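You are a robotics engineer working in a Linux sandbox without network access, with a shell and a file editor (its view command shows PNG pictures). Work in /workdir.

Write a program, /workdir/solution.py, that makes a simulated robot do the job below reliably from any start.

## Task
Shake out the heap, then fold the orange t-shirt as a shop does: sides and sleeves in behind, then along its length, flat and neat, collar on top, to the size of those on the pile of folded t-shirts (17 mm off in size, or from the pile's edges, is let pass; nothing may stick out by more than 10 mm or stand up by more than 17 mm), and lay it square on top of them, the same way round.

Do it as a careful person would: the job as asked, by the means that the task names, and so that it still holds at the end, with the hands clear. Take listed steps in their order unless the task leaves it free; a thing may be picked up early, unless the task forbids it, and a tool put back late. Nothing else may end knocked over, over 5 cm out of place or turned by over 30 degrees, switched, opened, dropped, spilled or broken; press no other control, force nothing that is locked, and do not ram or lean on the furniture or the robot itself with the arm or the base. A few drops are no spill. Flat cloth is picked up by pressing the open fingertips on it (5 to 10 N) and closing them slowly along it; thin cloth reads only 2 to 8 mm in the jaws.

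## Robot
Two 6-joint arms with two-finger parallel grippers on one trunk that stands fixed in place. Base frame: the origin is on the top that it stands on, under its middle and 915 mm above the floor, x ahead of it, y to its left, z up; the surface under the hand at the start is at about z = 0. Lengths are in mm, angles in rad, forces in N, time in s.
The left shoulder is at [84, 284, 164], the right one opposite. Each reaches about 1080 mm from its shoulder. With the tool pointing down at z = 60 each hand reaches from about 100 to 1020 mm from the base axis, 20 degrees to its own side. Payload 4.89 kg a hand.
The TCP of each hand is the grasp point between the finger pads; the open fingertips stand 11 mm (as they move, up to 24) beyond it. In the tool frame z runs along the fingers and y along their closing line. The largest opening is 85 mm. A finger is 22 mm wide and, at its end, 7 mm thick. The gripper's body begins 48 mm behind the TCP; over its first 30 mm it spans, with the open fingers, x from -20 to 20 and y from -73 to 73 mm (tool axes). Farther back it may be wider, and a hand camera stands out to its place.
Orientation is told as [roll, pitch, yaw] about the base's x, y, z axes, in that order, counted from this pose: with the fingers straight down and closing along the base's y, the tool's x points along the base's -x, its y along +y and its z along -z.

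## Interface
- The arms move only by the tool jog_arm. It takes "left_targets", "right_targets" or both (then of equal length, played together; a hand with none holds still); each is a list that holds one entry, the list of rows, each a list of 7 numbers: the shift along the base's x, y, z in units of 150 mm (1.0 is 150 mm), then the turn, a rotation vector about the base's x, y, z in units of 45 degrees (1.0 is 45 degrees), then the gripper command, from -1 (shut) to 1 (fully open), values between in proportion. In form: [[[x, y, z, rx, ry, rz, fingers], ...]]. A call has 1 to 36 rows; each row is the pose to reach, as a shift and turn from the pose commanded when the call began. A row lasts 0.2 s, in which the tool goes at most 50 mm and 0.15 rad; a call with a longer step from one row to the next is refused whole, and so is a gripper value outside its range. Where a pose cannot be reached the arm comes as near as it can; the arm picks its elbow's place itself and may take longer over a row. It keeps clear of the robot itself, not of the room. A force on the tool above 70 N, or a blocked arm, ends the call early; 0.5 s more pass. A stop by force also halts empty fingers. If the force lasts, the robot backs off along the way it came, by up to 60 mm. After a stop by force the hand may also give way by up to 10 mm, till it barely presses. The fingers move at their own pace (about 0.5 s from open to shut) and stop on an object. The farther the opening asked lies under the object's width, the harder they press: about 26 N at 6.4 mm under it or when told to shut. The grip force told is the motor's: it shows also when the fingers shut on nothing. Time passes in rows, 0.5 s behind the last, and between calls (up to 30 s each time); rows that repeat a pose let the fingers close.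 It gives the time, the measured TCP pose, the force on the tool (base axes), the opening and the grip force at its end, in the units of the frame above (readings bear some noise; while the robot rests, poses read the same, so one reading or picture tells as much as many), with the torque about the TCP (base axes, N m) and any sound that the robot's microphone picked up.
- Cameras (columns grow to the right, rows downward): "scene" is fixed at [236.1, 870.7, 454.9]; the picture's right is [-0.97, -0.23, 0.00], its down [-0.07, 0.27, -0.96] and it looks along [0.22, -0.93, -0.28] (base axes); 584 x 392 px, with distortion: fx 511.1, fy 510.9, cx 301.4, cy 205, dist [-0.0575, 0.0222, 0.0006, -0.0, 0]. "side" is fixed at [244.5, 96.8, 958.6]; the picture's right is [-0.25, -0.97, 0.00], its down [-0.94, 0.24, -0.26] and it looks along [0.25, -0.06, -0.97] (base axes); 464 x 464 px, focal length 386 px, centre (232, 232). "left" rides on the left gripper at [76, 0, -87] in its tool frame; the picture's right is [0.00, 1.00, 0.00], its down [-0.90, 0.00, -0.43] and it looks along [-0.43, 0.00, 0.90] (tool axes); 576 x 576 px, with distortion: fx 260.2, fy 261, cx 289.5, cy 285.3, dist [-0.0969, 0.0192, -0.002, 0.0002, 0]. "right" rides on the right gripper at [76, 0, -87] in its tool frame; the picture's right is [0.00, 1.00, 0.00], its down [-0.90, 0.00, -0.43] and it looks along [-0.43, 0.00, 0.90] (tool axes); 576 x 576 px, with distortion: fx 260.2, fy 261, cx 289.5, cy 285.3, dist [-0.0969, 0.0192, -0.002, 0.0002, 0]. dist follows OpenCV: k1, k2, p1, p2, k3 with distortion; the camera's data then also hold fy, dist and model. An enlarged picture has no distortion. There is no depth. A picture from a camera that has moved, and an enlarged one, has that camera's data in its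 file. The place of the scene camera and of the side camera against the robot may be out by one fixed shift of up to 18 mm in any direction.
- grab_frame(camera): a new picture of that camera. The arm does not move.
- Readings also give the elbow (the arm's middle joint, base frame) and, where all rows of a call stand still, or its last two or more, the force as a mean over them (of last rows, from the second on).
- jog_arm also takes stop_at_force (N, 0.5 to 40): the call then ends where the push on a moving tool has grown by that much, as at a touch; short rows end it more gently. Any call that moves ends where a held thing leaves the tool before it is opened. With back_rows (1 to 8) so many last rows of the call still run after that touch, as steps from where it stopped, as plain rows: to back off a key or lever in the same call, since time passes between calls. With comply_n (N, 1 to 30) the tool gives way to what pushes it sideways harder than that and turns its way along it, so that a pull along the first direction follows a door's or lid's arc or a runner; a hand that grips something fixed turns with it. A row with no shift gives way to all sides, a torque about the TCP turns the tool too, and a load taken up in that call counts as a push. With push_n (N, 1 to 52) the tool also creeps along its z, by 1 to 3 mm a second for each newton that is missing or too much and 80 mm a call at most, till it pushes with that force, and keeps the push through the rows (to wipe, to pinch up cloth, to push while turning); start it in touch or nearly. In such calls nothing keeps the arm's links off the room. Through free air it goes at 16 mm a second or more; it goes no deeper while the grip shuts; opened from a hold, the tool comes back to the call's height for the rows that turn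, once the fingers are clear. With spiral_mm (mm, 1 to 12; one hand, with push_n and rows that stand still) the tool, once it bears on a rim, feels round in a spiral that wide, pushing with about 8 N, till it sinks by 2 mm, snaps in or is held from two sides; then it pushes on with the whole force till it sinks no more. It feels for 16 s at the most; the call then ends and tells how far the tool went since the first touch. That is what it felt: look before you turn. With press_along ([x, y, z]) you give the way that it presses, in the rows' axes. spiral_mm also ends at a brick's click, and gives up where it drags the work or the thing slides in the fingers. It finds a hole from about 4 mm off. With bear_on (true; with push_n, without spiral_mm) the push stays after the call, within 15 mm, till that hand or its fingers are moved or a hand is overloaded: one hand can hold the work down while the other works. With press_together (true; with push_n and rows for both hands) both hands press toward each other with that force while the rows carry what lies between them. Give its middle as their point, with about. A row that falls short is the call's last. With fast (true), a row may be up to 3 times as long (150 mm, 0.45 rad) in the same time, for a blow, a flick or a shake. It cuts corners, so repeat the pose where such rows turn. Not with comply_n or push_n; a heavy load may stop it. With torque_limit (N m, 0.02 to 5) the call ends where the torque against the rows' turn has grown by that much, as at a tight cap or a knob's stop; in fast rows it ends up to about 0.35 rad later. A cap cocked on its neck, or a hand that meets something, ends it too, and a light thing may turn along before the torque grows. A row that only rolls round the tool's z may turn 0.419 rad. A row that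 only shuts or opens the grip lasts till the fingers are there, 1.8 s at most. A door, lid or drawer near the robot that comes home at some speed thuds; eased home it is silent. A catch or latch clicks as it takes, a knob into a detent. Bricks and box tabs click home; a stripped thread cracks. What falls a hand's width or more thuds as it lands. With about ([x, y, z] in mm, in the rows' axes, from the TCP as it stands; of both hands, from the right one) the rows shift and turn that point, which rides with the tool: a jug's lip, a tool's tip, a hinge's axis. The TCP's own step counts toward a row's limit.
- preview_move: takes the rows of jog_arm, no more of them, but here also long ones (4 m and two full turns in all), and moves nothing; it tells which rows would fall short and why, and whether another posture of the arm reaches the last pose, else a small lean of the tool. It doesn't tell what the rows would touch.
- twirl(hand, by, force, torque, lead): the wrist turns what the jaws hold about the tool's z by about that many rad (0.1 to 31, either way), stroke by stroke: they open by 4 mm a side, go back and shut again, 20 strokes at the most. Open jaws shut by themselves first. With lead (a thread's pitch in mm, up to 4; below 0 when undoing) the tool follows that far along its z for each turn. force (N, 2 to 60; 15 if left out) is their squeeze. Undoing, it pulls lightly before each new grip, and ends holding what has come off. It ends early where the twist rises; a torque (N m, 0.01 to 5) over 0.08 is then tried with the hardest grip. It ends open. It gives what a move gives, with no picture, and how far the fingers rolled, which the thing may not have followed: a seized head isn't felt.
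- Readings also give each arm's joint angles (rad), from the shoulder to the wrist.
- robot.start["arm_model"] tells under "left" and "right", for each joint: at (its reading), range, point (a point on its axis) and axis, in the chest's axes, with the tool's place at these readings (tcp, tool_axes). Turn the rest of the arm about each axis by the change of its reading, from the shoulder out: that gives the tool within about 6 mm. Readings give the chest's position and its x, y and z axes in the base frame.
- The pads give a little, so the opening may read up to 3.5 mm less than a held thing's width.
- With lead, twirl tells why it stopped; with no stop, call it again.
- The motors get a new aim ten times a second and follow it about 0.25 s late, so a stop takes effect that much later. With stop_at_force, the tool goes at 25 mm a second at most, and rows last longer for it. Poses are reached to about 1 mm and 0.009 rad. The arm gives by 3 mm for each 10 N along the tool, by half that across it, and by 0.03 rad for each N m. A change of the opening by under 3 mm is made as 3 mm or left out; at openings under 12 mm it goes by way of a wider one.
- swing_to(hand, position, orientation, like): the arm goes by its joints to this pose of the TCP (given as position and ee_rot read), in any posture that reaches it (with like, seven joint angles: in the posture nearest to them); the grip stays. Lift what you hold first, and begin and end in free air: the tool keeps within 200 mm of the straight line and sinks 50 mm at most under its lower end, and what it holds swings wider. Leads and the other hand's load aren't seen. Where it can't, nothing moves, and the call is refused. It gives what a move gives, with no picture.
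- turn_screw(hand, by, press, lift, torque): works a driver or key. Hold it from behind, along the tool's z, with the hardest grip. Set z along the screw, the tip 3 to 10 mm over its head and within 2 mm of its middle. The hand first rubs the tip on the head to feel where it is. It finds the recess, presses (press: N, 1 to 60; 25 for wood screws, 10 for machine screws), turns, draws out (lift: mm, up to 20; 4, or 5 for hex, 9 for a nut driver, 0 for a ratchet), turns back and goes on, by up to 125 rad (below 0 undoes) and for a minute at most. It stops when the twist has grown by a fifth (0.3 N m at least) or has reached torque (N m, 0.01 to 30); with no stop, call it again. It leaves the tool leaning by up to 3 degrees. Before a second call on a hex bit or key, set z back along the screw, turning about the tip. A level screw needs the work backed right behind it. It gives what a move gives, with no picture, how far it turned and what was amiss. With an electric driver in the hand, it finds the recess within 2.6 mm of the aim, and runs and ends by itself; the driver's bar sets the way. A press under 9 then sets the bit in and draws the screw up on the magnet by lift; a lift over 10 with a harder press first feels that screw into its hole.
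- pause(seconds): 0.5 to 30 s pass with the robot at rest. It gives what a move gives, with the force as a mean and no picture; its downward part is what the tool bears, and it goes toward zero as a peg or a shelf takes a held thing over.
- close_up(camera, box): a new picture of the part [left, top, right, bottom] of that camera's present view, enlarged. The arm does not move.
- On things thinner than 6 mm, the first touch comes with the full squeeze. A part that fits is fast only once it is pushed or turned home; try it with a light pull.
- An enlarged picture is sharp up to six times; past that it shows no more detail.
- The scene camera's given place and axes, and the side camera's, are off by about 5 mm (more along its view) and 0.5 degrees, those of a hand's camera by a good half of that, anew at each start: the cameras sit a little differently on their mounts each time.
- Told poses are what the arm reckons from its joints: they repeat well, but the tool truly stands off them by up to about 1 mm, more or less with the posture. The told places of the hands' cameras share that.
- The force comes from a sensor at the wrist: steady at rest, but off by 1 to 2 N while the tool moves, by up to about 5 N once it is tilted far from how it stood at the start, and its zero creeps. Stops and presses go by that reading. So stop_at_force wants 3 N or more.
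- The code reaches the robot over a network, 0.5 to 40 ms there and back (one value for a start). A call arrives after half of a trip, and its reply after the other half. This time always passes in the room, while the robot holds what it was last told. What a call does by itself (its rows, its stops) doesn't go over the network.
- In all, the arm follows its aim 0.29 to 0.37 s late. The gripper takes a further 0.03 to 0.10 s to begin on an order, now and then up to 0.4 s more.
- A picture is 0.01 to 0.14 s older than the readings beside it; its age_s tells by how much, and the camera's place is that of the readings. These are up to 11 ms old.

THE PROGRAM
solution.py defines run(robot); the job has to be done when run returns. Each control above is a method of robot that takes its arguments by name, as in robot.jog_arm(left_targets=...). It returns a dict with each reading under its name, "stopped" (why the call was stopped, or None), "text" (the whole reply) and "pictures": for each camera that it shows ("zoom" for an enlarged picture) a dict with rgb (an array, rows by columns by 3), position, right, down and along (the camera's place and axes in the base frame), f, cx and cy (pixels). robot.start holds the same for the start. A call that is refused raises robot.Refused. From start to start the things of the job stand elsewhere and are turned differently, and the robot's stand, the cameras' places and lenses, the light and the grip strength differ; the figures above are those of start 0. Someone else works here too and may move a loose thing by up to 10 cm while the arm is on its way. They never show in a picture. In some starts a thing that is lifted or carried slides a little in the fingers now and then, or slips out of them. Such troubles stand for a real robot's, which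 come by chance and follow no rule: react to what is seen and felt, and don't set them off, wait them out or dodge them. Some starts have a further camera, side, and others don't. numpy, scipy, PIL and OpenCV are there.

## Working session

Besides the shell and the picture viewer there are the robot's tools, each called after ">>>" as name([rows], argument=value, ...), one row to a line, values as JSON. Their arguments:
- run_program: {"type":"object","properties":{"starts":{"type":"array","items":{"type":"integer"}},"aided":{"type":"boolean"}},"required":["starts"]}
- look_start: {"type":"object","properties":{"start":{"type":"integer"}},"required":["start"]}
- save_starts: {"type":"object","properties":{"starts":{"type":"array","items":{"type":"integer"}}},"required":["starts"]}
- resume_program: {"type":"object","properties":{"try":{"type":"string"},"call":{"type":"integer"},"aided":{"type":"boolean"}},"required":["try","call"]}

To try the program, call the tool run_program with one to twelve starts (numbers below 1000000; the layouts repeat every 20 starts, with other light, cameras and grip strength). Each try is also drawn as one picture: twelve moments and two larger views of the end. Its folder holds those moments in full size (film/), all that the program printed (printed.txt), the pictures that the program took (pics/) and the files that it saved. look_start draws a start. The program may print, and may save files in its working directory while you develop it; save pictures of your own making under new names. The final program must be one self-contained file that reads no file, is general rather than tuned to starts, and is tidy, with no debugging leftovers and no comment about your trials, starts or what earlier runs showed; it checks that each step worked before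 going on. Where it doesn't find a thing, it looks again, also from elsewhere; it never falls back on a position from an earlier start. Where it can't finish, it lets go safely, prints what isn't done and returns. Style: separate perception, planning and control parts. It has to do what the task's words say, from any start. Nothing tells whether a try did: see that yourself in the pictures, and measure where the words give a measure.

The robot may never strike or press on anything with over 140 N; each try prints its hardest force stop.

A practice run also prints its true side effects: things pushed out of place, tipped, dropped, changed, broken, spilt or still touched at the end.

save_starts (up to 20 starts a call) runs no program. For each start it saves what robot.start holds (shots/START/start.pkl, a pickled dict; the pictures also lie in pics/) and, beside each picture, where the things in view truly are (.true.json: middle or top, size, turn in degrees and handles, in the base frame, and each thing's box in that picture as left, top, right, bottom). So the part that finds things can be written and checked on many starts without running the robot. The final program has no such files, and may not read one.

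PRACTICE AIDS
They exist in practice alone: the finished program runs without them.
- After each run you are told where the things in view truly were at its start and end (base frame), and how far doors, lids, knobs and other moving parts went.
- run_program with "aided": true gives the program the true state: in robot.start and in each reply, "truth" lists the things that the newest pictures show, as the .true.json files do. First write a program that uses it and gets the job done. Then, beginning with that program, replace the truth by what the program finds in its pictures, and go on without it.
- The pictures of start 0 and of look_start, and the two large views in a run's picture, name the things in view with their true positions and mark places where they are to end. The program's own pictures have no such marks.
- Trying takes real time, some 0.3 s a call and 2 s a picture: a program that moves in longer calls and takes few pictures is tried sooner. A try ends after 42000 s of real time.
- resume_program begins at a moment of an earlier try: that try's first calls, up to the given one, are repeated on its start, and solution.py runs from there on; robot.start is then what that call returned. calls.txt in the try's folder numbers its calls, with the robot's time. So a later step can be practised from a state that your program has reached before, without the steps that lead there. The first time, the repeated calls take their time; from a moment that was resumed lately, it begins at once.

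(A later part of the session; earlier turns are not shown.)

>>> run_program(starts=[60,61,62,63,64,65,66,67,68,69,70,71], aided=false)

```text
start 60: the program ran to its end; ended at 200 s after 158 calls; force stops 0; side effects: none; picture: runs/026_start60/film.png
truly, at the start (base frame, mm): orange t-shirt middle [358.0, 80.0, 35.0], its own corners (two of the hem, then the upper outer ends) [[402.0, 73.0, 1.0], [352.0, 53.0, 2.0], [242.0, 71.0, 1.0], [398.0, 138.0, 1.0]], the middle of its top edge [329.0, 81.0, 56.0], 18% lying open; salad spinner lid middle [578.0, 530.0, 148.0], turned to -0.0 degrees (shut 0.0, open 100.0); nutcracker lever middle [832.0, 358.0, 245.0], turned to 85.0 degrees (shut 0.0, open 85.0); salad spinner crank middle [580.0, 375.0, 69.0], turned to -0.0 degrees (shut 0.0, open 360.0); paper towel roll middle [792.0, 495.0, 140.0], turned -3.0 degrees; salad spinner basket middle [580.0, 530.0, 63.0], turned to 0.0 degrees (shut 0.0, open 90.0); salad spinner middle [580.0, 522.0, 70.0], turned -90.0 degrees; walnut middle [680.0, 289.0, 14.0], turned -80.0 degrees; sealed box of foil sheets middle [765.0, -100.0, 45.0], turned -76.0 degrees; ramekin middle [592.0, -239.0, 23.0], turned -102.0 degrees; walnut middle [697.0, 217.0, 14.0], turned -59.0 degrees; walnut middle [674.0, 141.0, 14.0], turned 8.0 degrees; nutcracker middle [825.0, 256.0, 37.0], turned -3.0 degrees; folded blue t-shirt middle [299.0, 514.0, 31.0], turned -85.0 degrees; rinsed brussels sprout middle [786.0, 647.0, 16.0], turned -1.0 degrees
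truly, at the end (base frame, mm): orange t-shirt middle [288.0, 520.0, 54.0], its own corners (two of the hem, then the upper outer ends) [[366.0, 535.0, 51.0], [373.0, 500.0, 57.0], [295.0, 457.0, 50.0], [286.0, 589.0, 56.0]], the middle of its top edge [394.0, 539.0, 47.0], 28% lying open; hand coffee mill crank middle [465.0, 810.0, 169.0], turned to 0.0 degrees (shut 0.0, open 360.0); salad spinner lid middle [578.0, 530.0, 148.0], turned to -0.0 degrees (shut 0.0, open 100.0); lid middle [265.0, 760.0, 56.0], turned -90.0 degrees; folded blue t-shirt middle [299.0, 515.0, 31.0], turned -85.0 degrees; salad spinner basket middle [580.0, 530.0, 63.0], turned to 0.0 degrees (shut 0.0, open 90.0); folded green t-shirt middle [303.0, 513.0, 10.0], turned -86.0 degrees; salad spinner middle [580.0, 522.0, 70.0], turned -90.0 degrees; lid middle [280.0, 910.0, 119.0], turned -90.0 degrees; snap lid tub middle [265.0, 760.0, 29.0], turned -90.0 degrees; hand coffee mill middle [530.0, 810.0, 74.0], turned -90.0 degrees; hand coffee mill grounds drawer middle [502.0, 810.0, 35.0], slid to 0.0 (shut 0.0, open 75.0); salad spinner crank middle [580.0, 375.0, 69.0], turned to -0.0 degrees (shut 0.0, open 360.0); preserving jar middle [280.0, 910.0, 62.0], turned -90.0 degrees
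truly, parts that move: salad spinner lid turns from 0 (shut) to 100 (open) degrees: -0 at the start, -0 to -0 on the way, -0 at the end; nutcracker lever turns from 0 (shut) to 85 (open) degrees: 85 at the start, 85 to 85 on the way, 85 at the end; salad spinner crank turns from 0 (shut) to 360 (open) degrees: -0 at the start, -0 to -0 on the way, -0 at the end; salad spinner basket turns from 0 (shut) to 90 (open) degrees: 0 at the start, 0 to 0 on the way, 0 at the end; hand coffee mill crank turns from 0 (shut) to 360 (open) degrees: 0 at the start, 0 to 0 on the way, 0 at the end; hand coffee mill grounds drawer slides from 0 (shut) to 75 (open) mm: 0 at the start, 0 to 0 on the way, 0 at the end

start 61: the program ran to its end; ended at 1414 s after 937 calls; force stops 0; side effects: none; picture: runs/026_start61/film.png
truly, at the start (base frame, mm): orange t-shirt middle [354.0, 77.0, 32.0], its own corners (two of the hem, then the upper outer ends) [[350.0, 156.0, 1.0], [358.0, 84.0, 1.0], [256.0, 28.0, 1.0], [431.0, 132.0, 1.0]], the middle of its top edge [332.0, -7.0, 5.0], 21% lying open; salad spinner lid middle [578.0, 530.0, 148.0], turned to -0.0 degrees (shut 0.0, open 100.0); salad spinner crank middle [580.0, 375.0, 69.0], turned to -0.0 degrees (shut 0.0, open 360.0); salad spinner basket middle [580.0, 530.0, 63.0], turned to 0.0 degrees (shut 0.0, open 90.0); salad spinner middle [580.0, 522.0, 70.0], turned -90.0 degrees; nutcracker lever middle [813.0, 381.0, 245.0], turned to 85.0 degrees (shut 0.0, open 85.0); paper towel roll middle [800.0, 510.0, 140.0], turned 0.0 degrees; walnut middle [667.0, 285.0, 14.0], turned -86.0 degrees; folded blue t-shirt middle [306.0, 584.0, 31.0], turned -67.0 degrees; folded green t-shirt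 middle [302.0, 539.0, 10.0], turned -87.0 degrees; walnut middle [681.0, 217.0, 14.0], turned -49.0 degrees; sealed box of foil sheets middle [765.0, -100.0, 45.0], turned -76.0 degrees; ramekin middle [583.0, -265.0, 23.0], turned -117.0 degrees; nutcracker middle [817.0, 278.0, 37.0], turned 3.0 degrees; walnut middle [680.0, 131.0, 14.0], turned -20.0 degrees; hand coffee mill middle [530.0, 810.0, 74.0], turned -90.0 degrees
truly, at the end (base frame, mm): orange t-shirt middle [290.0, 581.0, 54.0], its own corners (two of the hem, then the upper outer ends) [[356.0, 639.0, 54.0], [376.0, 596.0, 51.0], [337.0, 504.0, 53.0], [234.0, 640.0, 51.0]], the middle of its top edge [383.0, 627.0, 43.0], 27% lying open
truly, parts that move: salad spinner lid turns from 0 (shut) to 100 (open) degrees: -0 at the start, -0 to -0 on the way, -0 at the end; salad spinner crank turns from 0 (shut) to 360 (open) degrees: -0 at the start, -0 to -0 on the way, -0 at the end; salad spinner basket turns from 0 (shut) to 90 (open) degrees: 0 at the start, 0 to 0 on the way, 0 at the end; nutcracker lever turns from 0 (shut) to 85 (open) degrees: 85 at the start, 85 to 85 on the way, 85 at the end; hand coffee mill crank turns from 0 (shut) to 360 (open) degrees: 0 at the start, 0 to 0 on the way, 0 at the end; hand coffee mill grounds drawer slides from 0 (shut) to 75 (open) mm: 0 at the start, 0 to 0 on the way, 0 at the end
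Starting over: the width is off by 51 mm
Starting over: the shirt sticks out over the pile by 13 mm
Starting over: a side sticks out by 14 mm
Starting over: the shirt sticks out over the pile by 13 mm
Not done: the shirt does not lie folded on the pile as asked; the shirt does not lie flat

start 62: the program ran to its end; ended at 202 s after 147 calls; force stops 0; side effects: none; picture: runs/026_start62/film.png
truly, at the start (base frame, mm): orange t-shirt middle [354.0, 77.0, 32.0], its own corners (two of the hem, then the upper outer ends) [[350.0, 156.0, 1.0], [358.0, 84.0, 1.0], [256.0, 28.0, 1.0], [431.0, 132.0, 1.0]], the middle of its top edge [332.0, -7.0, 5.0], 21% lying open; nutcracker lever middle [825.0, 384.0, 245.0], turned to 85.0 degrees (shut 0.0, open 85.0); salad spinner lid middle [578.0, 530.0, 148.0], turned to -0.0 degrees (shut 0.0, open 100.0); ramekin middle [571.0, -223.0, 23.0], turned -116.0 degrees; salad spinner crank middle [580.0, 375.0, 69.0], turned to -0.0 degrees (shut 0.0, open 360.0); sealed box of foil sheets middle [765.0, -100.0, 45.0], turned -76.0 degrees; paper towel roll middle [810.0, 509.0, 140.0], turned -2.0 degrees; salad spinner basket middle [580.0, 530.0, 63.0], turned to 0.0 degrees (shut 0.0, open 90.0); salad spinner middle [580.0, 522.0, 70.0], turned -90.0 degrees; walnut middle [658.0, 289.0, 14.0], turned -74.0 degrees; walnut middle [694.0, 209.0, 14.0], turned -62.0 degrees; nutcracker middle [826.0, 281.0, 37.0], turned 1.0 degrees; walnut middle [706.0, 120.0, 14.0], turned -1.0 degrees; rinsed brussels sprout middle [782.0, 624.0, 16.0], turned 5.0 degrees
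truly, at the end (base frame, mm): orange t-shirt middle [268.0, 519.0, 54.0], its own corners (two of the hem, then the upper outer ends) [[355.0, 502.0, 53.0], [343.0, 467.0, 64.0], [243.0, 493.0, 57.0], [292.0, 570.0, 55.0]], the middle of its top edge [364.0, 475.0, 44.0], 26% lying open; hand coffee mill crank middle [465.0, 810.0, 169.0], turned to 0.0 degrees (shut 0.0, open 360.0); salad spinner lid middle [578.0, 530.0, 148.0], turned to -0.0 degrees (shut 0.0, open 100.0); lid middle [265.0, 760.0, 56.0], turned -90.0 degrees; folded blue t-shirt middle [274.0, 519.0, 31.0], turned -110.0 degrees; salad spinner basket middle [580.0, 530.0, 63.0], turned to 0.0 degrees (shut 0.0, open 90.0); salad spinner middle [580.0, 522.0, 70.0], turned -90.0 degrees; folded green t-shirt middle [273.0, 515.0, 10.0], turned -112.0 degrees; lid middle [280.0, 910.0, 119.0], turned -90.0 degrees; snap lid tub middle [265.0, 760.0, 29.0], turned -90.0 degrees; hand coffee mill middle [530.0, 810.0, 74.0], turned -90.0 degrees; hand coffee mill grounds drawer middle [502.0, 810.0, 35.0], slid to 0.0 (shut 0.0, open 75.0); salad spinner crank middle [580.0, 375.0, 69.0], turned to -0.0 degrees (shut 0.0, open 360.0); preserving jar middle [280.0, 910.0, 62.0], turned -90.0 degrees
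truly, parts that move: nutcracker lever turns from 0 (shut) to 85 (open) degrees: 85 at the start, 85 to 85 on the way, 85 at the end; salad spinner lid turns from 0 (shut) to 100 (open) degrees: -0 at the start, -0 to -0 on the way, -0 at the end; salad spinner crank turns from 0 (shut) to 360 (open) degrees: -0 at the start, -0 to -0 on the way, -0 at the end; salad spinner basket turns from 0 (shut) to 90 (open) degrees: 0 at the start, 0 to 0 on the way, 0 at the end; hand coffee mill crank turns from 0 (shut) to 360 (open) degrees: 0 at the start, 0 to 0 on the way, 0 at the end; hand coffee mill grounds drawer slides from 0 (shut) to 75 (open) mm: 0 at the start, 0 to 0 on the way, 0 at the end

start 63: the program ran to its end; ended at 238 s after 194 calls; force stops 0; side effects: none; picture: runs/026_start63/film.png
truly, at the start (base frame, mm): orange t-shirt middle [354.0, 77.0, 32.0], its own corners (two of the hem, then the upper outer ends) [[350.0, 156.0, 1.0], [358.0, 84.0, 1.0], [256.0, 28.0, 1.0], [431.0, 132.0, 1.0]], the middle of its top edge [332.0, -7.0, 5.0], 21% lying open; salad spinner crank middle [580.0, 375.0, 69.0], turned to -0.0 degrees (shut 0.0, open 360.0); salad spinner lid middle [578.0, 530.0, 148.0], turned to -0.0 degrees (shut 0.0, open 100.0); salad spinner middle [580.0, 522.0, 70.0], turned -90.0 degrees; salad spinner basket middle [580.0, 530.0, 63.0], turned to 0.0 degrees (shut 0.0, open 90.0); walnut middle [699.0, 278.0, 14.0], turned -122.0 degrees; ramekin middle [587.0, -274.0, 23.0], turned -101.0 degrees; sealed box of foil sheets middle [765.0, -100.0, 45.0], turned -76.0 degrees; nutcracker lever middle [833.0, 369.0, 245.0], turned to 85.0 degrees (shut 0.0, open 85.0); walnut middle [695.0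, 206.0, 14.0], turned -55.0 degrees; walnut middle [672.0, 127.0, 14.0], turned -25.0 degrees; folded blue t-shirt middle [285.0, 518.0, 31.0], turned -84.0 degrees; folded green t-shirt middle [289.0, 517.0, 10.0], turned -86.0 degrees; nutcracker middle [827.0, 266.0, 37.0], turned -4.0 degrees; paper towel roll middle [846.0, 507.0, 140.0], turned -2.0 degrees
truly, at the end (base frame, mm): orange t-shirt middle [281.0, 516.0, 53.0], its own corners (two of the hem, then the upper outer ends) [[369.0, 550.0, 51.0], [368.0, 487.0, 52.0], [287.0, 449.0, 51.0], [323.0, 485.0, 61.0]], the middle of its top edge [393.0, 521.0, 43.0], 28% lying open; hand coffee mill crank middle [465.0, 810.0, 169.0], turned to 0.0 degrees (shut 0.0, open 360.0); salad spinner lid middle [578.0, 530.0, 148.0], turned to -0.0 degrees (shut 0.0, open 100.0); lid middle [265.0, 760.0, 56.0], turned -90.0 degrees; folded blue t-shirt middle [284.0, 519.0, 31.0], turned -85.0 degrees; salad spinner basket middle [580.0, 530.0, 63.0], turned to 0.0 degrees (shut 0.0, open 90.0); salad spinner middle [580.0, 522.0, 70.0], turned -90.0 degrees; folded green t-shirt middle [289.0, 518.0, 10.0], turned -86.0 degrees; lid middle [280.0, 910.0, 119.0], turned -90.0 degrees; snap lid tub middle [265.0, 760.0, 29.0], turned -90.0 degrees; hand coffee mill middle [530.0, 810.0, 74.0], turned -90.0 degrees; hand coffee mill grounds drawer middle [502.0, 810.0, 35.0], slid to 0.0 (shut 0.0, open 75.0); salad spinner crank middle [580.0, 375.0, 69.0], turned to -0.0 degrees (shut 0.0, open 360.0); preserving jar middle [280.0, 910.0, 62.0], turned -90.0 degrees
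truly, parts that move: salad spinner crank turns from 0 (shut) to 360 (open) degrees: -0 at the start, -0 to -0 on the way, -0 at the end; salad spinner lid turns from 0 (shut) to 100 (open) degrees: -0 at the start, -0 to -0 on the way, -0 at the end; salad spinner basket turns from 0 (shut) to 90 (open) degrees: 0 at the start, 0 to 0 on the way, 0 at the end; nutcracker lever turns from 0 (shut) to 85 (open) degrees: 85 at the start, 85 to 85 on the way, 85 at the end; hand coffee mill crank turns from 0 (shut) to 360 (open) degrees: 0 at the start, 0 to 0 on the way, 0 at the end; hand coffee mill grounds drawer slides from 0 (shut) to 75 (open) mm: 0 at the start, 0 to 0 on the way, 0 at the end

start 64: the program ran to its end; ended at 492 s after 341 calls; force stops 0; side effects: none; picture: runs/026_start64/film.png
truly, at the start (base frame, mm): orange t-shirt middle [332.0, 80.0, 35.0], its own corners (two of the hem, then the upper outer ends) [[288.0, 87.0, 1.0], [338.0, 107.0, 2.0], [448.0, 89.0, 1.0], [292.0, 22.0, 1.0]], the middle of its top edge [362.0, 79.0, 56.0], 18% lying open; salad spinner crank middle [580.0, 375.0, 69.0], turned to -0.0 degrees (shut 0.0, open 360.0); sealed box of foil sheets middle [765.0, -100.0, 45.0], turned -76.0 degrees; salad spinner lid middle [578.0, 530.0, 148.0], turned to -0.0 degrees (shut 0.0, open 100.0); walnut middle [687.0, 141.0, 14.0], turned 1.0 degrees; ramekin middle [540.0, -270.0, 23.0], turned -103.0 degrees; nutcracker lever middle [827.0, 362.0, 245.0], turned to 85.0 degrees (shut 0.0, open 85.0); salad spinner middle [580.0, 522.0, 70.0], turned -90.0 degrees; salad spinner basket middle [580.0, 530.0, 63.0], turned to 0.0 degrees (shut 0.0, open 90.0); walnut middle [665.0,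 292.0, 14.0], turned -57.0 degrees; walnut middle [686.0, 211.0, 14.0], turned -31.0 degrees; folded blue t-shirt middle [284.0, 533.0, 31.0], turned -103.0 degrees; paper towel roll middle [809.0, 497.0, 140.0], turned -1.0 degrees; folded green t-shirt middle [284.0, 525.0, 10.0], turned -105.0 degrees
truly, at the end (base frame, mm): orange t-shirt middle [276.0, 530.0, 53.0], its own corners (two of the hem, then the upper outer ends) [[354.0, 531.0, 50.0], [347.0, 486.0, 50.0], [260.0, 456.0, 51.0], [301.0, 489.0, 60.0]], the middle of its top edge [388.0, 503.0, 43.0], 29% lying open; hand coffee mill crank middle [465.0, 810.0, 169.0], turned to 0.0 degrees (shut 0.0, open 360.0); salad spinner lid middle [578.0, 530.0, 148.0], turned to -0.0 degrees (shut 0.0, open 100.0); lid middle [265.0, 760.0, 56.0], turned -90.0 degrees; folded blue t-shirt middle [284.0, 533.0, 31.0], turned -103.0 degrees; salad spinner basket middle [580.0, 530.0, 63.0], turned to 0.0 degrees (shut 0.0, open 90.0); folded green t-shirt middle [284.0, 525.0, 10.0], turned -105.0 degrees; salad spinner middle [580.0, 522.0, 70.0], turned -90.0 degrees; lid middle [280.0, 910.0, 119.0], turned -90.0 degrees; snap lid tub middle [265.0, 760.0, 29.0], turned -90.0 degrees; hand coffee mill middle [530.0, 810.0, 74.0], turned -90.0 degrees; hand coffee mill grounds drawer middle [502.0, 810.0, 35.0], slid to 0.0 (shut 0.0, open 75.0); salad spinner crank middle [580.0, 375.0, 69.0], turned to -0.0 degrees (shut 0.0, open 360.0); preserving jar middle [280.0, 910.0, 62.0], turned -90.0 degrees
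truly, parts that move: salad spinner crank turns from 0 (shut) to 360 (open) degrees: -0 at the start, -0 to -0 on the way, -0 at the end; salad spinner lid turns from 0 (shut) to 100 (open) degrees: -0 at the start, -0 to -0 on the way, -0 at the end; nutcracker lever turns from 0 (shut) to 85 (open) degrees: 85 at the start, 85 to 85 on the way, 85 at the end; salad spinner basket turns from 0 (shut) to 90 (open) degrees: 0 at the start, 0 to 0 on the way, 0 at the end; hand coffee mill crank turns from 0 (shut) to 360 (open) degrees: 0 at the start, 0 to 0 on the way, 0 at the end; hand coffee mill grounds drawer slides from 0 (shut) to 75 (open) mm: 0 at the start, 0 to 0 on the way, 0 at the end
Starting over: the width is off by 16 mm

start 65: the program ran to its end; ended at 867 s after 604 calls; force stops 0; side effects: none; picture: runs/026_start65/film.png
truly, at the start (base frame, mm): orange t-shirt middle [332.0, 80.0, 35.0], its own corners (two of the hem, then the upper outer ends) [[288.0, 87.0, 1.0], [338.0, 107.0, 2.0], [448.0, 89.0, 1.0], [292.0, 22.0, 1.0]], the middle of its top edge [362.0, 79.0, 56.0], 18% lying open; salad spinner lid middle [578.0, 530.0, 148.0], turned to -0.0 degrees (shut 0.0, open 100.0); salad spinner crank middle [580.0, 375.0, 69.0], turned to -0.0 degrees (shut 0.0, open 360.0); nutcracker lever middle [835.0, 382.0, 245.0], turned to 85.0 degrees (shut 0.0, open 85.0); sealed box of foil sheets middle [765.0, -100.0, 45.0], turned -76.0 degrees; salad spinner basket middle [580.0, 530.0, 63.0], turned to 0.0 degrees (shut 0.0, open 90.0); salad spinner middle [580.0, 522.0, 70.0], turned -90.0 degrees; ramekin middle [554.0, -256.0, 23.0], turned -72.0 degrees; walnut middle [662.0, 122.0, 14.0], turned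 -21.0 degrees; paper towel roll middle [819.0, 512.0, 140.0], turned 2.0 degrees; walnut middle [687.0, 206.0, 14.0], turned -50.0 degrees; walnut middle [704.0, 273.0, 14.0], turned -111.0 degrees; folded blue t-shirt middle [300.0, 500.0, 31.0], turned -100.0 degrees; folded green t-shirt middle [300.0, 489.0, 10.0], turned -101.0 degrees
truly, at the end (base frame, mm): orange t-shirt middle [294.0, 504.0, 54.0], its own corners (two of the hem, then the upper outer ends) [[380.0, 512.0, 52.0], [370.0, 473.0, 52.0], [292.0, 430.0, 51.0], [294.0, 586.0, 54.0]], the middle of its top edge [409.0, 485.0, 44.0], 27% lying open; hand coffee mill crank middle [465.0, 810.0, 169.0], turned to 0.0 degrees (shut 0.0, open 360.0); salad spinner lid middle [578.0, 530.0, 148.0], turned to -0.0 degrees (shut 0.0, open 100.0); lid middle [265.0, 760.0, 56.0], turned -90.0 degrees; folded blue t-shirt middle [302.0, 498.0, 31.0], turned -100.0 degrees; salad spinner basket middle [580.0, 530.0, 63.0], turned to 0.0 degrees (shut 0.0, open 90.0); salad spinner middle [580.0, 522.0, 70.0], turned -90.0 degrees; folded green t-shirt middle [302.0, 487.0, 10.0], turned -102.0 degrees; lid middle [280.0, 910.0, 119.0], turned -90.0 degrees; snap lid tub middle [265.0, 760.0, 29.0], turned -90.0 degrees; hand coffee mill middle [530.0, 810.0, 74.0], turned -90.0 degrees; hand coffee mill grounds drawer middle [502.0, 810.0, 35.0], slid to 0.0 (shut 0.0, open 75.0); salad spinner crank middle [580.0, 375.0, 69.0], turned to -0.0 degrees (shut 0.0, open 360.0); preserving jar middle [280.0, 910.0, 62.0], turned -90.0 degrees
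truly, parts that move: salad spinner lid turns from 0 (shut) to 100 (open) degrees: -0 at the start, -0 to -0 on the way, -0 at the end; salad spinner crank turns from 0 (shut) to 360 (open) degrees: -0 at the start, -0 to -0 on the way, -0 at the end; nutcracker lever turns from 0 (shut) to 85 (open) degrees: 85 at the start, 85 to 85 on the way, 85 at the end; salad spinner basket turns from 0 (shut) to 90 (open) degrees: 0 at the start, 0 to 0 on the way, 0 at the end; hand coffee mill crank turns from 0 (shut) to 360 (open) degrees: 0 at the start, 0 to 0 on the way, 0 at the end; hand coffee mill grounds drawer slides from 0 (shut) to 75 (open) mm: 0 at the start, 0 to 0 on the way, 0 at the end
Starting over: the width is off by 14 mm

start 66: the program ran to its end; ended at 323 s after 238 calls; force stops 0; side effects: child tee is still touched; picture: runs/026_start66/film.png
truly, at the start (base frame, mm): orange t-shirt middle [332.0, 80.0, 35.0], its own corners (two of the hem, then the upper outer ends) [[288.0, 87.0, 1.0], [338.0, 107.0, 2.0], [448.0, 89.0, 1.0], [292.0, 22.0, 1.0]], the middle of its top edge [362.0, 79.0, 56.0], 18% lying open; salad spinner lid middle [578.0, 530.0, 148.0], turned to -0.0 degrees (shut 0.0, open 100.0); salad spinner crank middle [580.0, 375.0, 69.0], turned to -0.0 degrees (shut 0.0, open 360.0); ramekin middle [559.0, -247.0, 23.0], turned -75.0 degrees; salad spinner basket middle [580.0, 530.0, 63.0], turned to 0.0 degrees (shut 0.0, open 90.0); salad spinner middle [580.0, 522.0, 70.0], turned -90.0 degrees; sealed box of foil sheets middle [765.0, -100.0, 45.0], turned -76.0 degrees; nutcracker lever middle [838.0, 363.0, 245.0], turned to 85.0 degrees (shut 0.0, open 85.0); walnut middle [677.0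, 279.0, 14.0], turned -73.0 degrees; folded blue t-shirt middle [270.0, 503.0, 31.0], turned -89.0 degrees; paper towel roll middle [824.0, 502.0, 140.0], turned -3.0 degrees; folded green t-shirt middle [272.0, 498.0, 10.0], turned -91.0 degrees; walnut middle [687.0, 206.0, 14.0], turned -50.0 degrees; walnut middle [658.0, 144.0, 14.0], turned -5.0 degrees
truly, at the end (base frame, mm): orange t-shirt middle [260.0, 510.0, 54.0], its own corners (two of the hem, then the upper outer ends) [[338.0, 526.0, 55.0], [334.0, 489.0, 51.0], [260.0, 439.0, 51.0], [264.0, 600.0, 49.0]], the middle of its top edge [373.0, 496.0, 54.0], 27% lying open; hand coffee mill crank middle [465.0, 810.0, 169.0], turned to 0.0 degrees (shut 0.0, open 360.0); salad spinner lid middle [578.0, 530.0, 148.0], turned to -0.0 degrees (shut 0.0, open 100.0); lid middle [265.0, 760.0, 56.0], turned -90.0 degrees; folded blue t-shirt middle [272.0, 505.0, 31.0], turned -90.0 degrees; salad spinner basket middle [580.0, 530.0, 63.0], turned to 0.0 degrees (shut 0.0, open 90.0); salad spinner middle [580.0, 522.0, 70.0], turned -90.0 degrees; lid middle [280.0, 910.0, 119.0], turned -90.0 degrees; snap lid tub middle [265.0, 760.0, 29.0], turned -90.0 degrees; folded green t-shirt middle [273.0, 499.0, 10.0], turned -92.0 degrees; hand coffee mill middle [530.0, 810.0, 74.0], turned -90.0 degrees; hand coffee mill grounds drawer middle [502.0, 810.0, 35.0], slid to 0.0 (shut 0.0, open 75.0); salad spinner crank middle [580.0, 375.0, 69.0], turned to -0.0 degrees (shut 0.0, open 360.0); preserving jar middle [280.0, 910.0, 62.0], turned -90.0 degrees
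truly, parts that move: salad spinner lid turns from 0 (shut) to 100 (open) degrees: -0 at the start, -0 to -0 on the way, -0 at the end; salad spinner crank turns from 0 (shut) to 360 (open) degrees: -0 at the start, -0 to -0 on the way, -0 at the end; salad spinner basket turns from 0 (shut) to 90 (open) degrees: 0 at the start, 0 to 0 on the way, 0 at the end; nutcracker lever turns from 0 (shut) to 85 (open) degrees: 85 at the start, 85 to 85 on the way, 85 at the end; hand coffee mill crank turns from 0 (shut) to 360 (open) degrees: 0 at the start, 0 to 0 on the way, 0 at the end; hand coffee mill grounds drawer slides from 0 (shut) to 75 (open) mm: 0 at the start, 0 to 0 on the way, 0 at the end

start 67: the program ran to its end; ended at 297 s after 221 calls; force stops 0; side effects: none; picture: runs/026_start67/film.png
truly, at the start (base frame, mm): orange t-shirt middle [336.0, 83.0, 32.0], its own corners (two of the hem, then the upper outer ends) [[340.0, 4.0, 1.0], [332.0, 76.0, 1.0], [434.0, 132.0, 1.0], [259.0, 28.0, 1.0]], the middle of its top edge [358.0, 167.0, 5.0], 21% lying open; salad spinner lid middle [578.0, 530.0, 148.0], turned to -0.0 degrees (shut 0.0, open 100.0); nutcracker lever middle [824.0, 374.0, 245.0], turned to 85.0 degrees (shut 0.0, open 85.0); salad spinner crank middle [580.0, 375.0, 69.0], turned to -0.0 degrees (shut 0.0, open 360.0); paper towel roll middle [790.0, 501.0, 140.0], turned -1.0 degrees; salad spinner basket middle [580.0, 530.0, 63.0], turned to 0.0 degrees (shut 0.0, open 90.0); salad spinner middle [580.0, 522.0, 70.0], turned -90.0 degrees; walnut middle [659.0, 271.0, 14.0], turned -75.0 degrees; walnut middle [687.0, 206.0, 14.0], turned -50.0 degrees; nutcracker middle [824.0, 271.0, 37.0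], turned 0.0 degrees; ramekin middle [582.0, -241.0, 23.0], turned -79.0 degrees; rinsed brussels sprout middle [741.0, 603.0, 16.0], turned 1.0 degrees; walnut middle [707.0, 127.0, 14.0], turned -10.0 degrees; folded blue t-shirt middle [305.0, 506.0, 31.0], turned -86.0 degrees; sealed box of foil sheets middle [765.0, -100.0, 45.0], turned -76.0 degrees; folded green t-shirt middle [309.0, 504.0, 10.0], turned -87.0 degrees
truly, at the end (base frame, mm): orange t-shirt middle [301.0, 500.0, 54.0], its own corners (two of the hem, then the upper outer ends) [[368.0, 527.0, 52.0], [380.0, 482.0, 51.0], [323.0, 469.0, 51.0], [340.0, 473.0, 61.0]], the middle of its top edge [413.0, 496.0, 43.0], 27% lying open; hand coffee mill crank middle [465.0, 810.0, 169.0], turned to 0.0 degrees (shut 0.0, open 360.0); salad spinner lid middle [578.0, 530.0, 148.0], turned to -0.0 degrees (shut 0.0, open 100.0); lid middle [265.0, 760.0, 56.0], turned -90.0 degrees; folded blue t-shirt middle [305.0, 506.0, 31.0], turned -86.0 degrees; salad spinner basket middle [580.0, 530.0, 63.0], turned to 0.0 degrees (shut 0.0, open 90.0); folded green t-shirt middle [309.0, 504.0, 10.0], turned -87.0 degrees; salad spinner middle [580.0, 522.0, 70.0], turned -90.0 degrees; lid middle [280.0, 910.0, 119.0], turned -90.0 degrees; snap lid tub middle [265.0, 760.0, 29.0], turned -90.0 degrees; hand coffee mill middle [530.0, 810.0, 74.0], turned -90.0 degrees; hand coffee mill grounds drawer middle [502.0, 810.0, 35.0], slid to 0.0 (shut 0.0, open 75.0); salad spinner crank middle [580.0, 375.0, 69.0], turned to -0.0 degrees (shut 0.0, open 360.0); preserving jar middle [280.0, 910.0, 62.0], turned -90.0 degrees
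truly, parts that move: salad spinner lid turns from 0 (shut) to 100 (open) degrees: -0 at the start, -0 to -0 on the way, -0 at the end; nutcracker lever turns from 0 (shut) to 85 (open) degrees: 85 at the start, 85 to 85 on the way, 85 at the end; salad spinner crank turns from 0 (shut) to 360 (open) degrees: -0 at the start, -0 to -0 on the way, -0 at the end; salad spinner basket turns from 0 (shut) to 90 (open) degrees: 0 at the start, 0 to 0 on the way, 0 at the end; hand coffee mill crank turns from 0 (shut) to 360 (open) degrees: 0 at the start, 0 to 0 on the way, 0 at the end; hand coffee mill grounds drawer slides from 0 (shut) to 75 (open) mm: 0 at the start, 0 to 0 on the way, 0 at the end

start 68: the program ran to its end; ended at 342 s after 252 calls; force stops 0; side effects: none; picture: runs/026_start68/film.png
truly, at the start (base frame, mm): orange t-shirt middle [354.0, 77.0, 32.0], its own corners (two of the hem, then the upper outer ends) [[350.0, 156.0, 1.0], [358.0, 84.0, 1.0], [256.0, 28.0, 1.0], [431.0, 132.0, 1.0]], the middle of its top edge [332.0, -7.0, 5.0], 21% lying open; salad spinner lid middle [578.0, 530.0, 148.0], turned to -0.0 degrees (shut 0.0, open 100.0); salad spinner basket middle [580.0, 530.0, 63.0], turned to -0.0 degrees (shut 0.0, open 90.0); salad spinner middle [580.0, 522.0, 70.0], turned -90.0 degrees; salad spinner crank middle [580.0, 375.0, 69.0], turned to -0.0 degrees (shut 0.0, open 360.0); paper towel roll middle [800.0, 505.0, 140.0], turned 1.0 degrees; nutcracker lever middle [833.0, 378.0, 245.0], turned to 85.0 degrees (shut 0.0, open 85.0); rinsed brussels sprout middle [730.0, 605.0, 16.0], turned 1.0 degrees; walnut middle [668.0, 274.0, 14.0], turned -103.0 degrees; ramekin middle [563.0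, -242.0, 23.0], turned -112.0 degrees; folded blue t-shirt middle [360.0, 621.0, 26.0], turned -94.0 degrees; hand coffee mill crank middle [465.0, 810.0, 169.0], turned to 0.0 degrees (shut 0.0, open 360.0); rinsed brussels sprout middle [781.0, 648.0, 16.0], turned 1.0 degrees; sealed box of foil sheets middle [765.0, -100.0, 45.0], turned -76.0 degrees; hand coffee mill middle [530.0, 810.0, 74.0], turned -90.0 degrees; walnut middle [687.0, 206.0, 14.0], turned -50.0 degrees
truly, at the end (base frame, mm): orange t-shirt middle [357.0, 622.0, 50.0], its own corners (two of the hem, then the upper outer ends) [[428.0, 631.0, 47.0], [431.0, 616.0, 48.0], [362.0, 571.0, 54.0], [366.0, 704.0, 32.0]], the middle of its top edge [462.0, 629.0, 33.0], 26% lying open; hand coffee mill crank middle [465.0, 810.0, 169.0], turned to 0.0 degrees (shut 0.0, open 360.0); salad spinner lid middle [578.0, 530.0, 148.0], turned to -0.0 degrees (shut 0.0, open 100.0); folded blue t-shirt middle [351.0, 644.0, 26.0], turned -85.0 degrees; lid middle [265.0, 774.0, 56.0], turned -91.0 degrees; salad spinner basket middle [580.0, 530.0, 63.0], turned to -0.0 degrees (shut 0.0, open 90.0); salad spinner middle [580.0, 522.0, 70.0], turned -90.0 degrees; folded green t-shirt middle [268.0, 531.0, 10.0], turned -90.0 degrees; lid middle [280.0, 910.0, 119.0], turned -90.0 degrees; snap lid tub middle [265.0, 774.0, 29.0], turned -91.0 degrees; hand coffee mill middle [530.0, 810.0, 74.0], turned -90.0 degrees; hand coffee mill grounds drawer middle [502.0, 810.0, 35.0], slid to 0.0 (shut 0.0, open 75.0); salad spinner crank middle [580.0, 375.0, 69.0], turned to -0.0 degrees (shut 0.0, open 360.0); preserving jar middle [280.0, 910.0, 62.0], turned -90.0 degrees
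truly, parts that move: salad spinner lid turns from 0 (shut) to 100 (open) degrees: -0 at the start, -0 to -0 on the way, -0 at the end; salad spinner basket turns from 0 (shut) to 90 (open) degrees: -0 at the start, -0 to -0 on the way, -0 at the end; salad spinner crank turns from 0 (shut) to 360 (open) degrees: -0 at the start, -0 to -0 on the way, -0 at the end; nutcracker lever turns from 0 (shut) to 85 (open) degrees: 85 at the start, 85 to 85 on the way, 85 at the end; hand coffee mill crank turns from 0 (shut) to 360 (open) degrees: 0 at the start, 0 to 0 on the way, 0 at the end; hand coffee mill grounds drawer slides from 0 (shut) to 75 (open) mm: 0 at the start, 0 to 0 on the way, 0 at the end

start 69: the program ran to its end; ended at 577 s after 421 calls; force stops 0; side effects: none; picture: runs/026_start69/film.png
truly, at the start (base frame, mm): orange t-shirt middle [358.0, 80.0, 35.0], its own corners (two of the hem, then the upper outer ends) [[402.0, 73.0, 1.0], [352.0, 53.0, 2.0], [242.0, 71.0, 1.0], [398.0, 138.0, 1.0]], the middle of its top edge [329.0, 81.0, 56.0], 18% lying open; salad spinner lid middle [578.0, 530.0, 148.0], turned to -0.0 degrees (shut 0.0, open 100.0); salad spinner crank middle [580.0, 375.0, 69.0], turned to -0.0 degrees (shut 0.0, open 360.0); sealed box of foil sheets middle [765.0, -100.0, 45.0], turned -76.0 degrees; salad spinner basket middle [580.0, 530.0, 63.0], turned to 0.0 degrees (shut 0.0, open 90.0); salad spinner middle [580.0, 522.0, 70.0], turned -90.0 degrees; nutcracker lever middle [816.0, 350.0, 245.0], turned to 85.0 degrees (shut 0.0, open 85.0); ramekin middle [582.0, -243.0, 23.0], turned -65.0 degrees; walnut middle [673.0, 136.0, 14.0], turned -9.0 degrees; paper towel roll middle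 [805.0, 501.0, 140.0], turned -10.0 degrees; folded blue t-shirt middle [291.0, 510.0, 31.0], turned -96.0 degrees; walnut middle [684.0, 279.0, 14.0], turned -67.0 degrees; walnut middle [687.0, 206.0, 14.0], turned -50.0 degrees; folded green t-shirt middle [292.0, 500.0, 10.0], turned -97.0 degrees
truly, at the end (base frame, mm): orange t-shirt middle [285.0, 508.0, 54.0], its own corners (two of the hem, then the upper outer ends) [[375.0, 516.0, 58.0], [374.0, 487.0, 56.0], [291.0, 455.0, 50.0], [289.0, 574.0, 51.0]], the middle of its top edge [393.0, 508.0, 46.0], 27% lying open; hand coffee mill crank middle [465.0, 810.0, 169.0], turned to 0.0 degrees (shut 0.0, open 360.0); salad spinner lid middle [578.0, 530.0, 148.0], turned to -0.0 degrees (shut 0.0, open 100.0); lid middle [265.0, 760.0, 56.0], turned -90.0 degrees; folded blue t-shirt middle [297.0, 511.0, 31.0], turned -96.0 degrees; salad spinner basket middle [580.0, 530.0, 63.0], turned to 0.0 degrees (shut 0.0, open 90.0); folded green t-shirt middle [298.0, 501.0, 10.0], turned -97.0 degrees; salad spinner middle [580.0, 522.0, 70.0], turned -90.0 degrees; lid middle [280.0, 910.0, 119.0], turned -90.0 degrees; snap lid tub middle [265.0, 760.0, 29.0], turned -90.0 degrees; hand coffee mill middle [530.0, 810.0, 74.0], turned -90.0 degrees; hand coffee mill grounds drawer middle [502.0, 810.0, 35.0], slid to 0.0 (shut 0.0, open 75.0); salad spinner crank middle [580.0, 375.0, 69.0], turned to -0.0 degrees (shut 0.0, open 360.0); preserving jar middle [280.0, 910.0, 62.0], turned -90.0 degrees
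truly, parts that move: salad spinner lid turns from 0 (shut) to 100 (open) degrees: -0 at the start, -0 to -0 on the way, -0 at the end; salad spinner crank turns from 0 (shut) to 360 (open) degrees: -0 at the start, -0 to -0 on the way, -0 at the end; salad spinner basket turns from 0 (shut) to 90 (open) degrees: 0 at the start, 0 to 0 on the way, 0 at the end; nutcracker lever turns from 0 (shut) to 85 (open) degrees: 85 at the start, 85 to 85 on the way, 85 at the end; hand coffee mill crank turns from 0 (shut) to 360 (open) degrees: 0 at the start, 0 to 0 on the way, 0 at the end; hand coffee mill grounds drawer slides from 0 (shut) to 75 (open) mm: 0 at the start, 0 to 0 on the way, 0 at the end
Starting over: the shirt sticks out over the pile by 11 mm

start 70: the program ran to its end; ended at 1404 s after 907 calls; force stops 0; side effects: none; picture: runs/026_start70/film.png
truly, at the start (base frame, mm): orange t-shirt middle [336.0, 83.0, 32.0], its own corners (two of the hem, then the upper outer ends) [[340.0, 4.0, 1.0], [332.0, 76.0, 1.0], [434.0, 132.0, 1.0], [259.0, 28.0, 1.0]], the middle of its top edge [358.0, 167.0, 5.0], 21% lying open; salad spinner lid middle [578.0, 530.0, 148.0], turned to -0.0 degrees (shut 0.0, open 100.0); salad spinner crank middle [580.0, 375.0, 69.0], turned to -0.0 degrees (shut 0.0, open 360.0); nutcracker lever middle [829.0, 372.0, 245.0], turned to 85.0 degrees (shut 0.0, open 85.0); salad spinner basket middle [580.0, 530.0, 63.0], turned to 0.0 degrees (shut 0.0, open 90.0); salad spinner middle [580.0, 522.0, 70.0], turned -90.0 degrees; paper towel roll middle [817.0, 499.0, 140.0], turned -1.0 degrees; sealed box of foil sheets middle [765.0, -100.0, 45.0], turned -76.0 degrees; ramekin middle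 [586.0, -217.0, 23.0], turned -89.0 degrees; walnut middle [697.0, 273.0, 14.0], turned -78.0 degrees; folded blue t-shirt middle [304.0, 499.0, 31.0], turned -86.0 degrees; walnut middle [687.0, 206.0, 14.0], turned -50.0 degrees; walnut middle [706.0, 148.0, 14.0], turned -8.0 degrees; folded green t-shirt middle [309.0, 497.0, 10.0], turned -87.0 degrees; rinsed brussels sprout middle [735.0, 599.0, 16.0], turned -1.0 degrees
truly, at the end (base frame, mm): orange t-shirt middle [308.0, 506.0, 54.0], its own corners (two of the hem, then the upper outer ends) [[383.0, 517.0, 53.0], [381.0, 484.0, 50.0], [327.0, 448.0, 52.0], [309.0, 584.0, 55.0]], the middle of its top edge [404.0, 509.0, 43.0], 28% lying open; hand coffee mill crank middle [465.0, 810.0, 169.0], turned to 0.0 degrees (shut 0.0, open 360.0); salad spinner lid middle [578.0, 530.0, 148.0], turned to -0.0 degrees (shut 0.0, open 100.0); lid middle [265.0, 760.0, 56.0], turned -90.0 degrees; folded blue t-shirt middle [311.0, 498.0, 31.0], turned -86.0 degrees; salad spinner basket middle [580.0, 530.0, 63.0], turned to 0.0 degrees (shut 0.0, open 90.0); salad spinner middle [580.0, 522.0, 70.0], turned -90.0 degrees; folded green t-shirt middle [315.0, 496.0, 10.0], turned -88.0 degrees; lid middle [280.0, 910.0, 119.0], turned -90.0 degrees; snap lid tub middle [265.0, 760.0, 29.0], turned -90.0 degrees; hand coffee mill middle [530.0, 810.0, 74.0], turned -90.0 degrees; hand coffee mill grounds drawer middle [502.0, 810.0, 35.0], slid to 0.0 (shut 0.0, open 75.0); salad spinner crank middle [580.0, 375.0, 69.0], turned to -0.0 degrees (shut 0.0, open 360.0); preserving jar middle [280.0, 910.0, 62.0], turned -90.0 degrees
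truly, parts that move: salad spinner lid turns from 0 (shut) to 100 (open) degrees: -0 at the start, -0 to -0 on the way, -0 at the end; salad spinner crank turns from 0 (shut) to 360 (open) degrees: -0 at the start, -0 to -0 on the way, -0 at the end; nutcracker lever turns from 0 (shut) to 85 (open) degrees: 85 at the start, 85 to 85 on the way, 85 at the end; salad spinner basket turns from 0 (shut) to 90 (open) degrees: 0 at the start, 0 to 0 on the way, 0 at the end; hand coffee mill crank turns from 0 (shut) to 360 (open) degrees: 0 at the start, 0 to 0 on the way, 0 at the end; hand coffee mill grounds drawer slides from 0 (shut) to 75 (open) mm: 0 at the start, 0 to 0 on the way, 0 at the end
Starting over: the length is off by 17 mm

start 71: the program ran to its end; ended at 288 s after 209 calls; force stops 0; side effects: none; picture: runs/026_start71/film.png
truly, at the start (base frame, mm): orange t-shirt middle [358.0, 80.0, 35.0], its own corners (two of the hem, then the upper outer ends) [[402.0, 73.0, 1.0], [352.0, 53.0, 2.0], [242.0, 71.0, 1.0], [398.0, 138.0, 1.0]], the middle of its top edge [329.0, 81.0, 56.0], 18% lying open; nutcracker lever middle [819.0, 367.0, 245.0], turned to 85.0 degrees (shut 0.0, open 85.0); salad spinner lid middle [578.0, 530.0, 148.0], turned to -0.0 degrees (shut 0.0, open 100.0); salad spinner crank middle [580.0, 375.0, 69.0], turned to -0.0 degrees (shut 0.0, open 360.0); paper towel roll middle [832.0, 502.0, 140.0], turned -1.0 degrees; salad spinner middle [580.0, 522.0, 70.0], turned -90.0 degrees; salad spinner basket middle [580.0, 530.0, 63.0], turned to 0.0 degrees (shut 0.0, open 90.0); walnut middle [698.0, 286.0, 14.0], turned -73.0 degrees; ramekin middle [569.0, -214.0, 23.0], turned -85.0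 degrees; walnut middle [666.0, 214.0, 14.0], turned -40.0 degrees; sealed box of foil sheets middle [765.0, -100.0, 45.0], turned -76.0 degrees; nutcracker middle [817.0, 264.0, 37.0], turned -1.0 degrees; walnut middle [663.0, 153.0, 14.0], turned -6.0 degrees; rinsed brussels sprout middle [781.0, 648.0, 16.0], turned 1.0 degrees; island bowl cabinet drawer middle [643.0, 460.0, -149.0], slid to 0.0 (shut 0.0, open 420.0)
truly, at the end (base frame, mm): orange t-shirt middle [275.0, 512.0, 53.0], its own corners (two of the hem, then the upper outer ends) [[357.0, 507.0, 55.0], [352.0, 456.0, 52.0], [263.0, 440.0, 51.0], [284.0, 592.0, 51.0]], the middle of its top edge [384.0, 498.0, 43.0], 28% lying open; hand coffee mill crank middle [465.0, 810.0, 169.0], turned to 0.0 degrees (shut 0.0, open 360.0); salad spinner lid middle [578.0, 530.0, 148.0], turned to -0.0 degrees (shut 0.0, open 100.0); lid middle [265.0, 760.0, 56.0], turned -90.0 degrees; folded blue t-shirt middle [284.0, 502.0, 31.0], turned -100.0 degrees; salad spinner basket middle [580.0, 530.0, 63.0], turned to 0.0 degrees (shut 0.0, open 90.0); salad spinner middle [580.0, 522.0, 70.0], turned -90.0 degrees; lid middle [280.0, 910.0, 119.0], turned -90.0 degrees; folded green t-shirt middle [284.0, 491.0, 10.0], turned -101.0 degrees; snap lid tub middle [265.0, 760.0, 29.0], turned -90.0 degrees; hand coffee mill middle [530.0, 810.0, 74.0], turned -90.0 degrees; hand coffee mill grounds drawer middle [502.0, 810.0, 35.0], slid to 0.0 (shut 0.0, open 75.0); salad spinner crank middle [580.0, 375.0, 69.0], turned to -0.0 degrees (shut 0.0, open 360.0); preserving jar middle [280.0, 910.0, 62.0], turned -90.0 degrees
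truly, parts that move: nutcracker lever turns from 0 (shut) to 85 (open) degrees: 85 at the start, 85 to 85 on the way, 85 at the end; salad spinner lid turns from 0 (shut) to 100 (open) degrees: -0 at the start, -0 to -0 on the way, -0 at the end; salad spinner crank turns from 0 (shut) to 360 (open) degrees: -0 at the start, -0 to -0 on the way, -0 at the end; salad spinner basket turns from 0 (shut) to 90 (open) degrees: 0 at the start, 0 to 0 on the way, 0 at the end; island bowl cabinet drawer slides from 0 (shut) to 420 (open) mm: 0 at the start, 0 to 0 on the way, 0 at the end; hand coffee mill crank turns from 0 (shut) to 360 (open) degrees: 0 at the start, 0 to 0 on the way, 0 at the end; hand coffee mill grounds drawer slides from 0 (shut) to 75 (open) mm: 0 at the start, 0 to 0 on the way, 0 at the end
```

```bash
cd /workdir; ls runs/026_start66 runs/026_start66/film; ls runs/026_start66/pics | tail -12; tail -12 runs/026_start66/calls.txt | cut -c1-220
```

```text
runs/026_start66:
calls.txt
film
film.png
pics
printed.txt
solution.py

runs/026_start66/film:
00_0s.png
01_19s.png
02_42s.png
03_61s.png
04_84s.png
05_102s.png
06_133s.png
07_162s.png
08_195s.png
09_233s.png
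10_289s.png
11_323s.png
264_left.json
264_left.png
265_zoom.json
265_zoom.png
267_left.json
267_left.png
268_zoom.json
268_zoom.png
270_left.json
270_left.png
273_left.json
273_left.png
227 315.9 s grab_frame
228 315.9 s close_up
229 317.1 s jog_arm
230 317.1 s grab_frame
231 317.2 s close_up
232 318.2 s jog_arm
233 318.2 s grab_frame
234 318.2 s close_up
235 321.0 s jog_arm
236 321.1 s grab_frame
237 322.9 s jog_arm
238 322.9 s grab_frame
```

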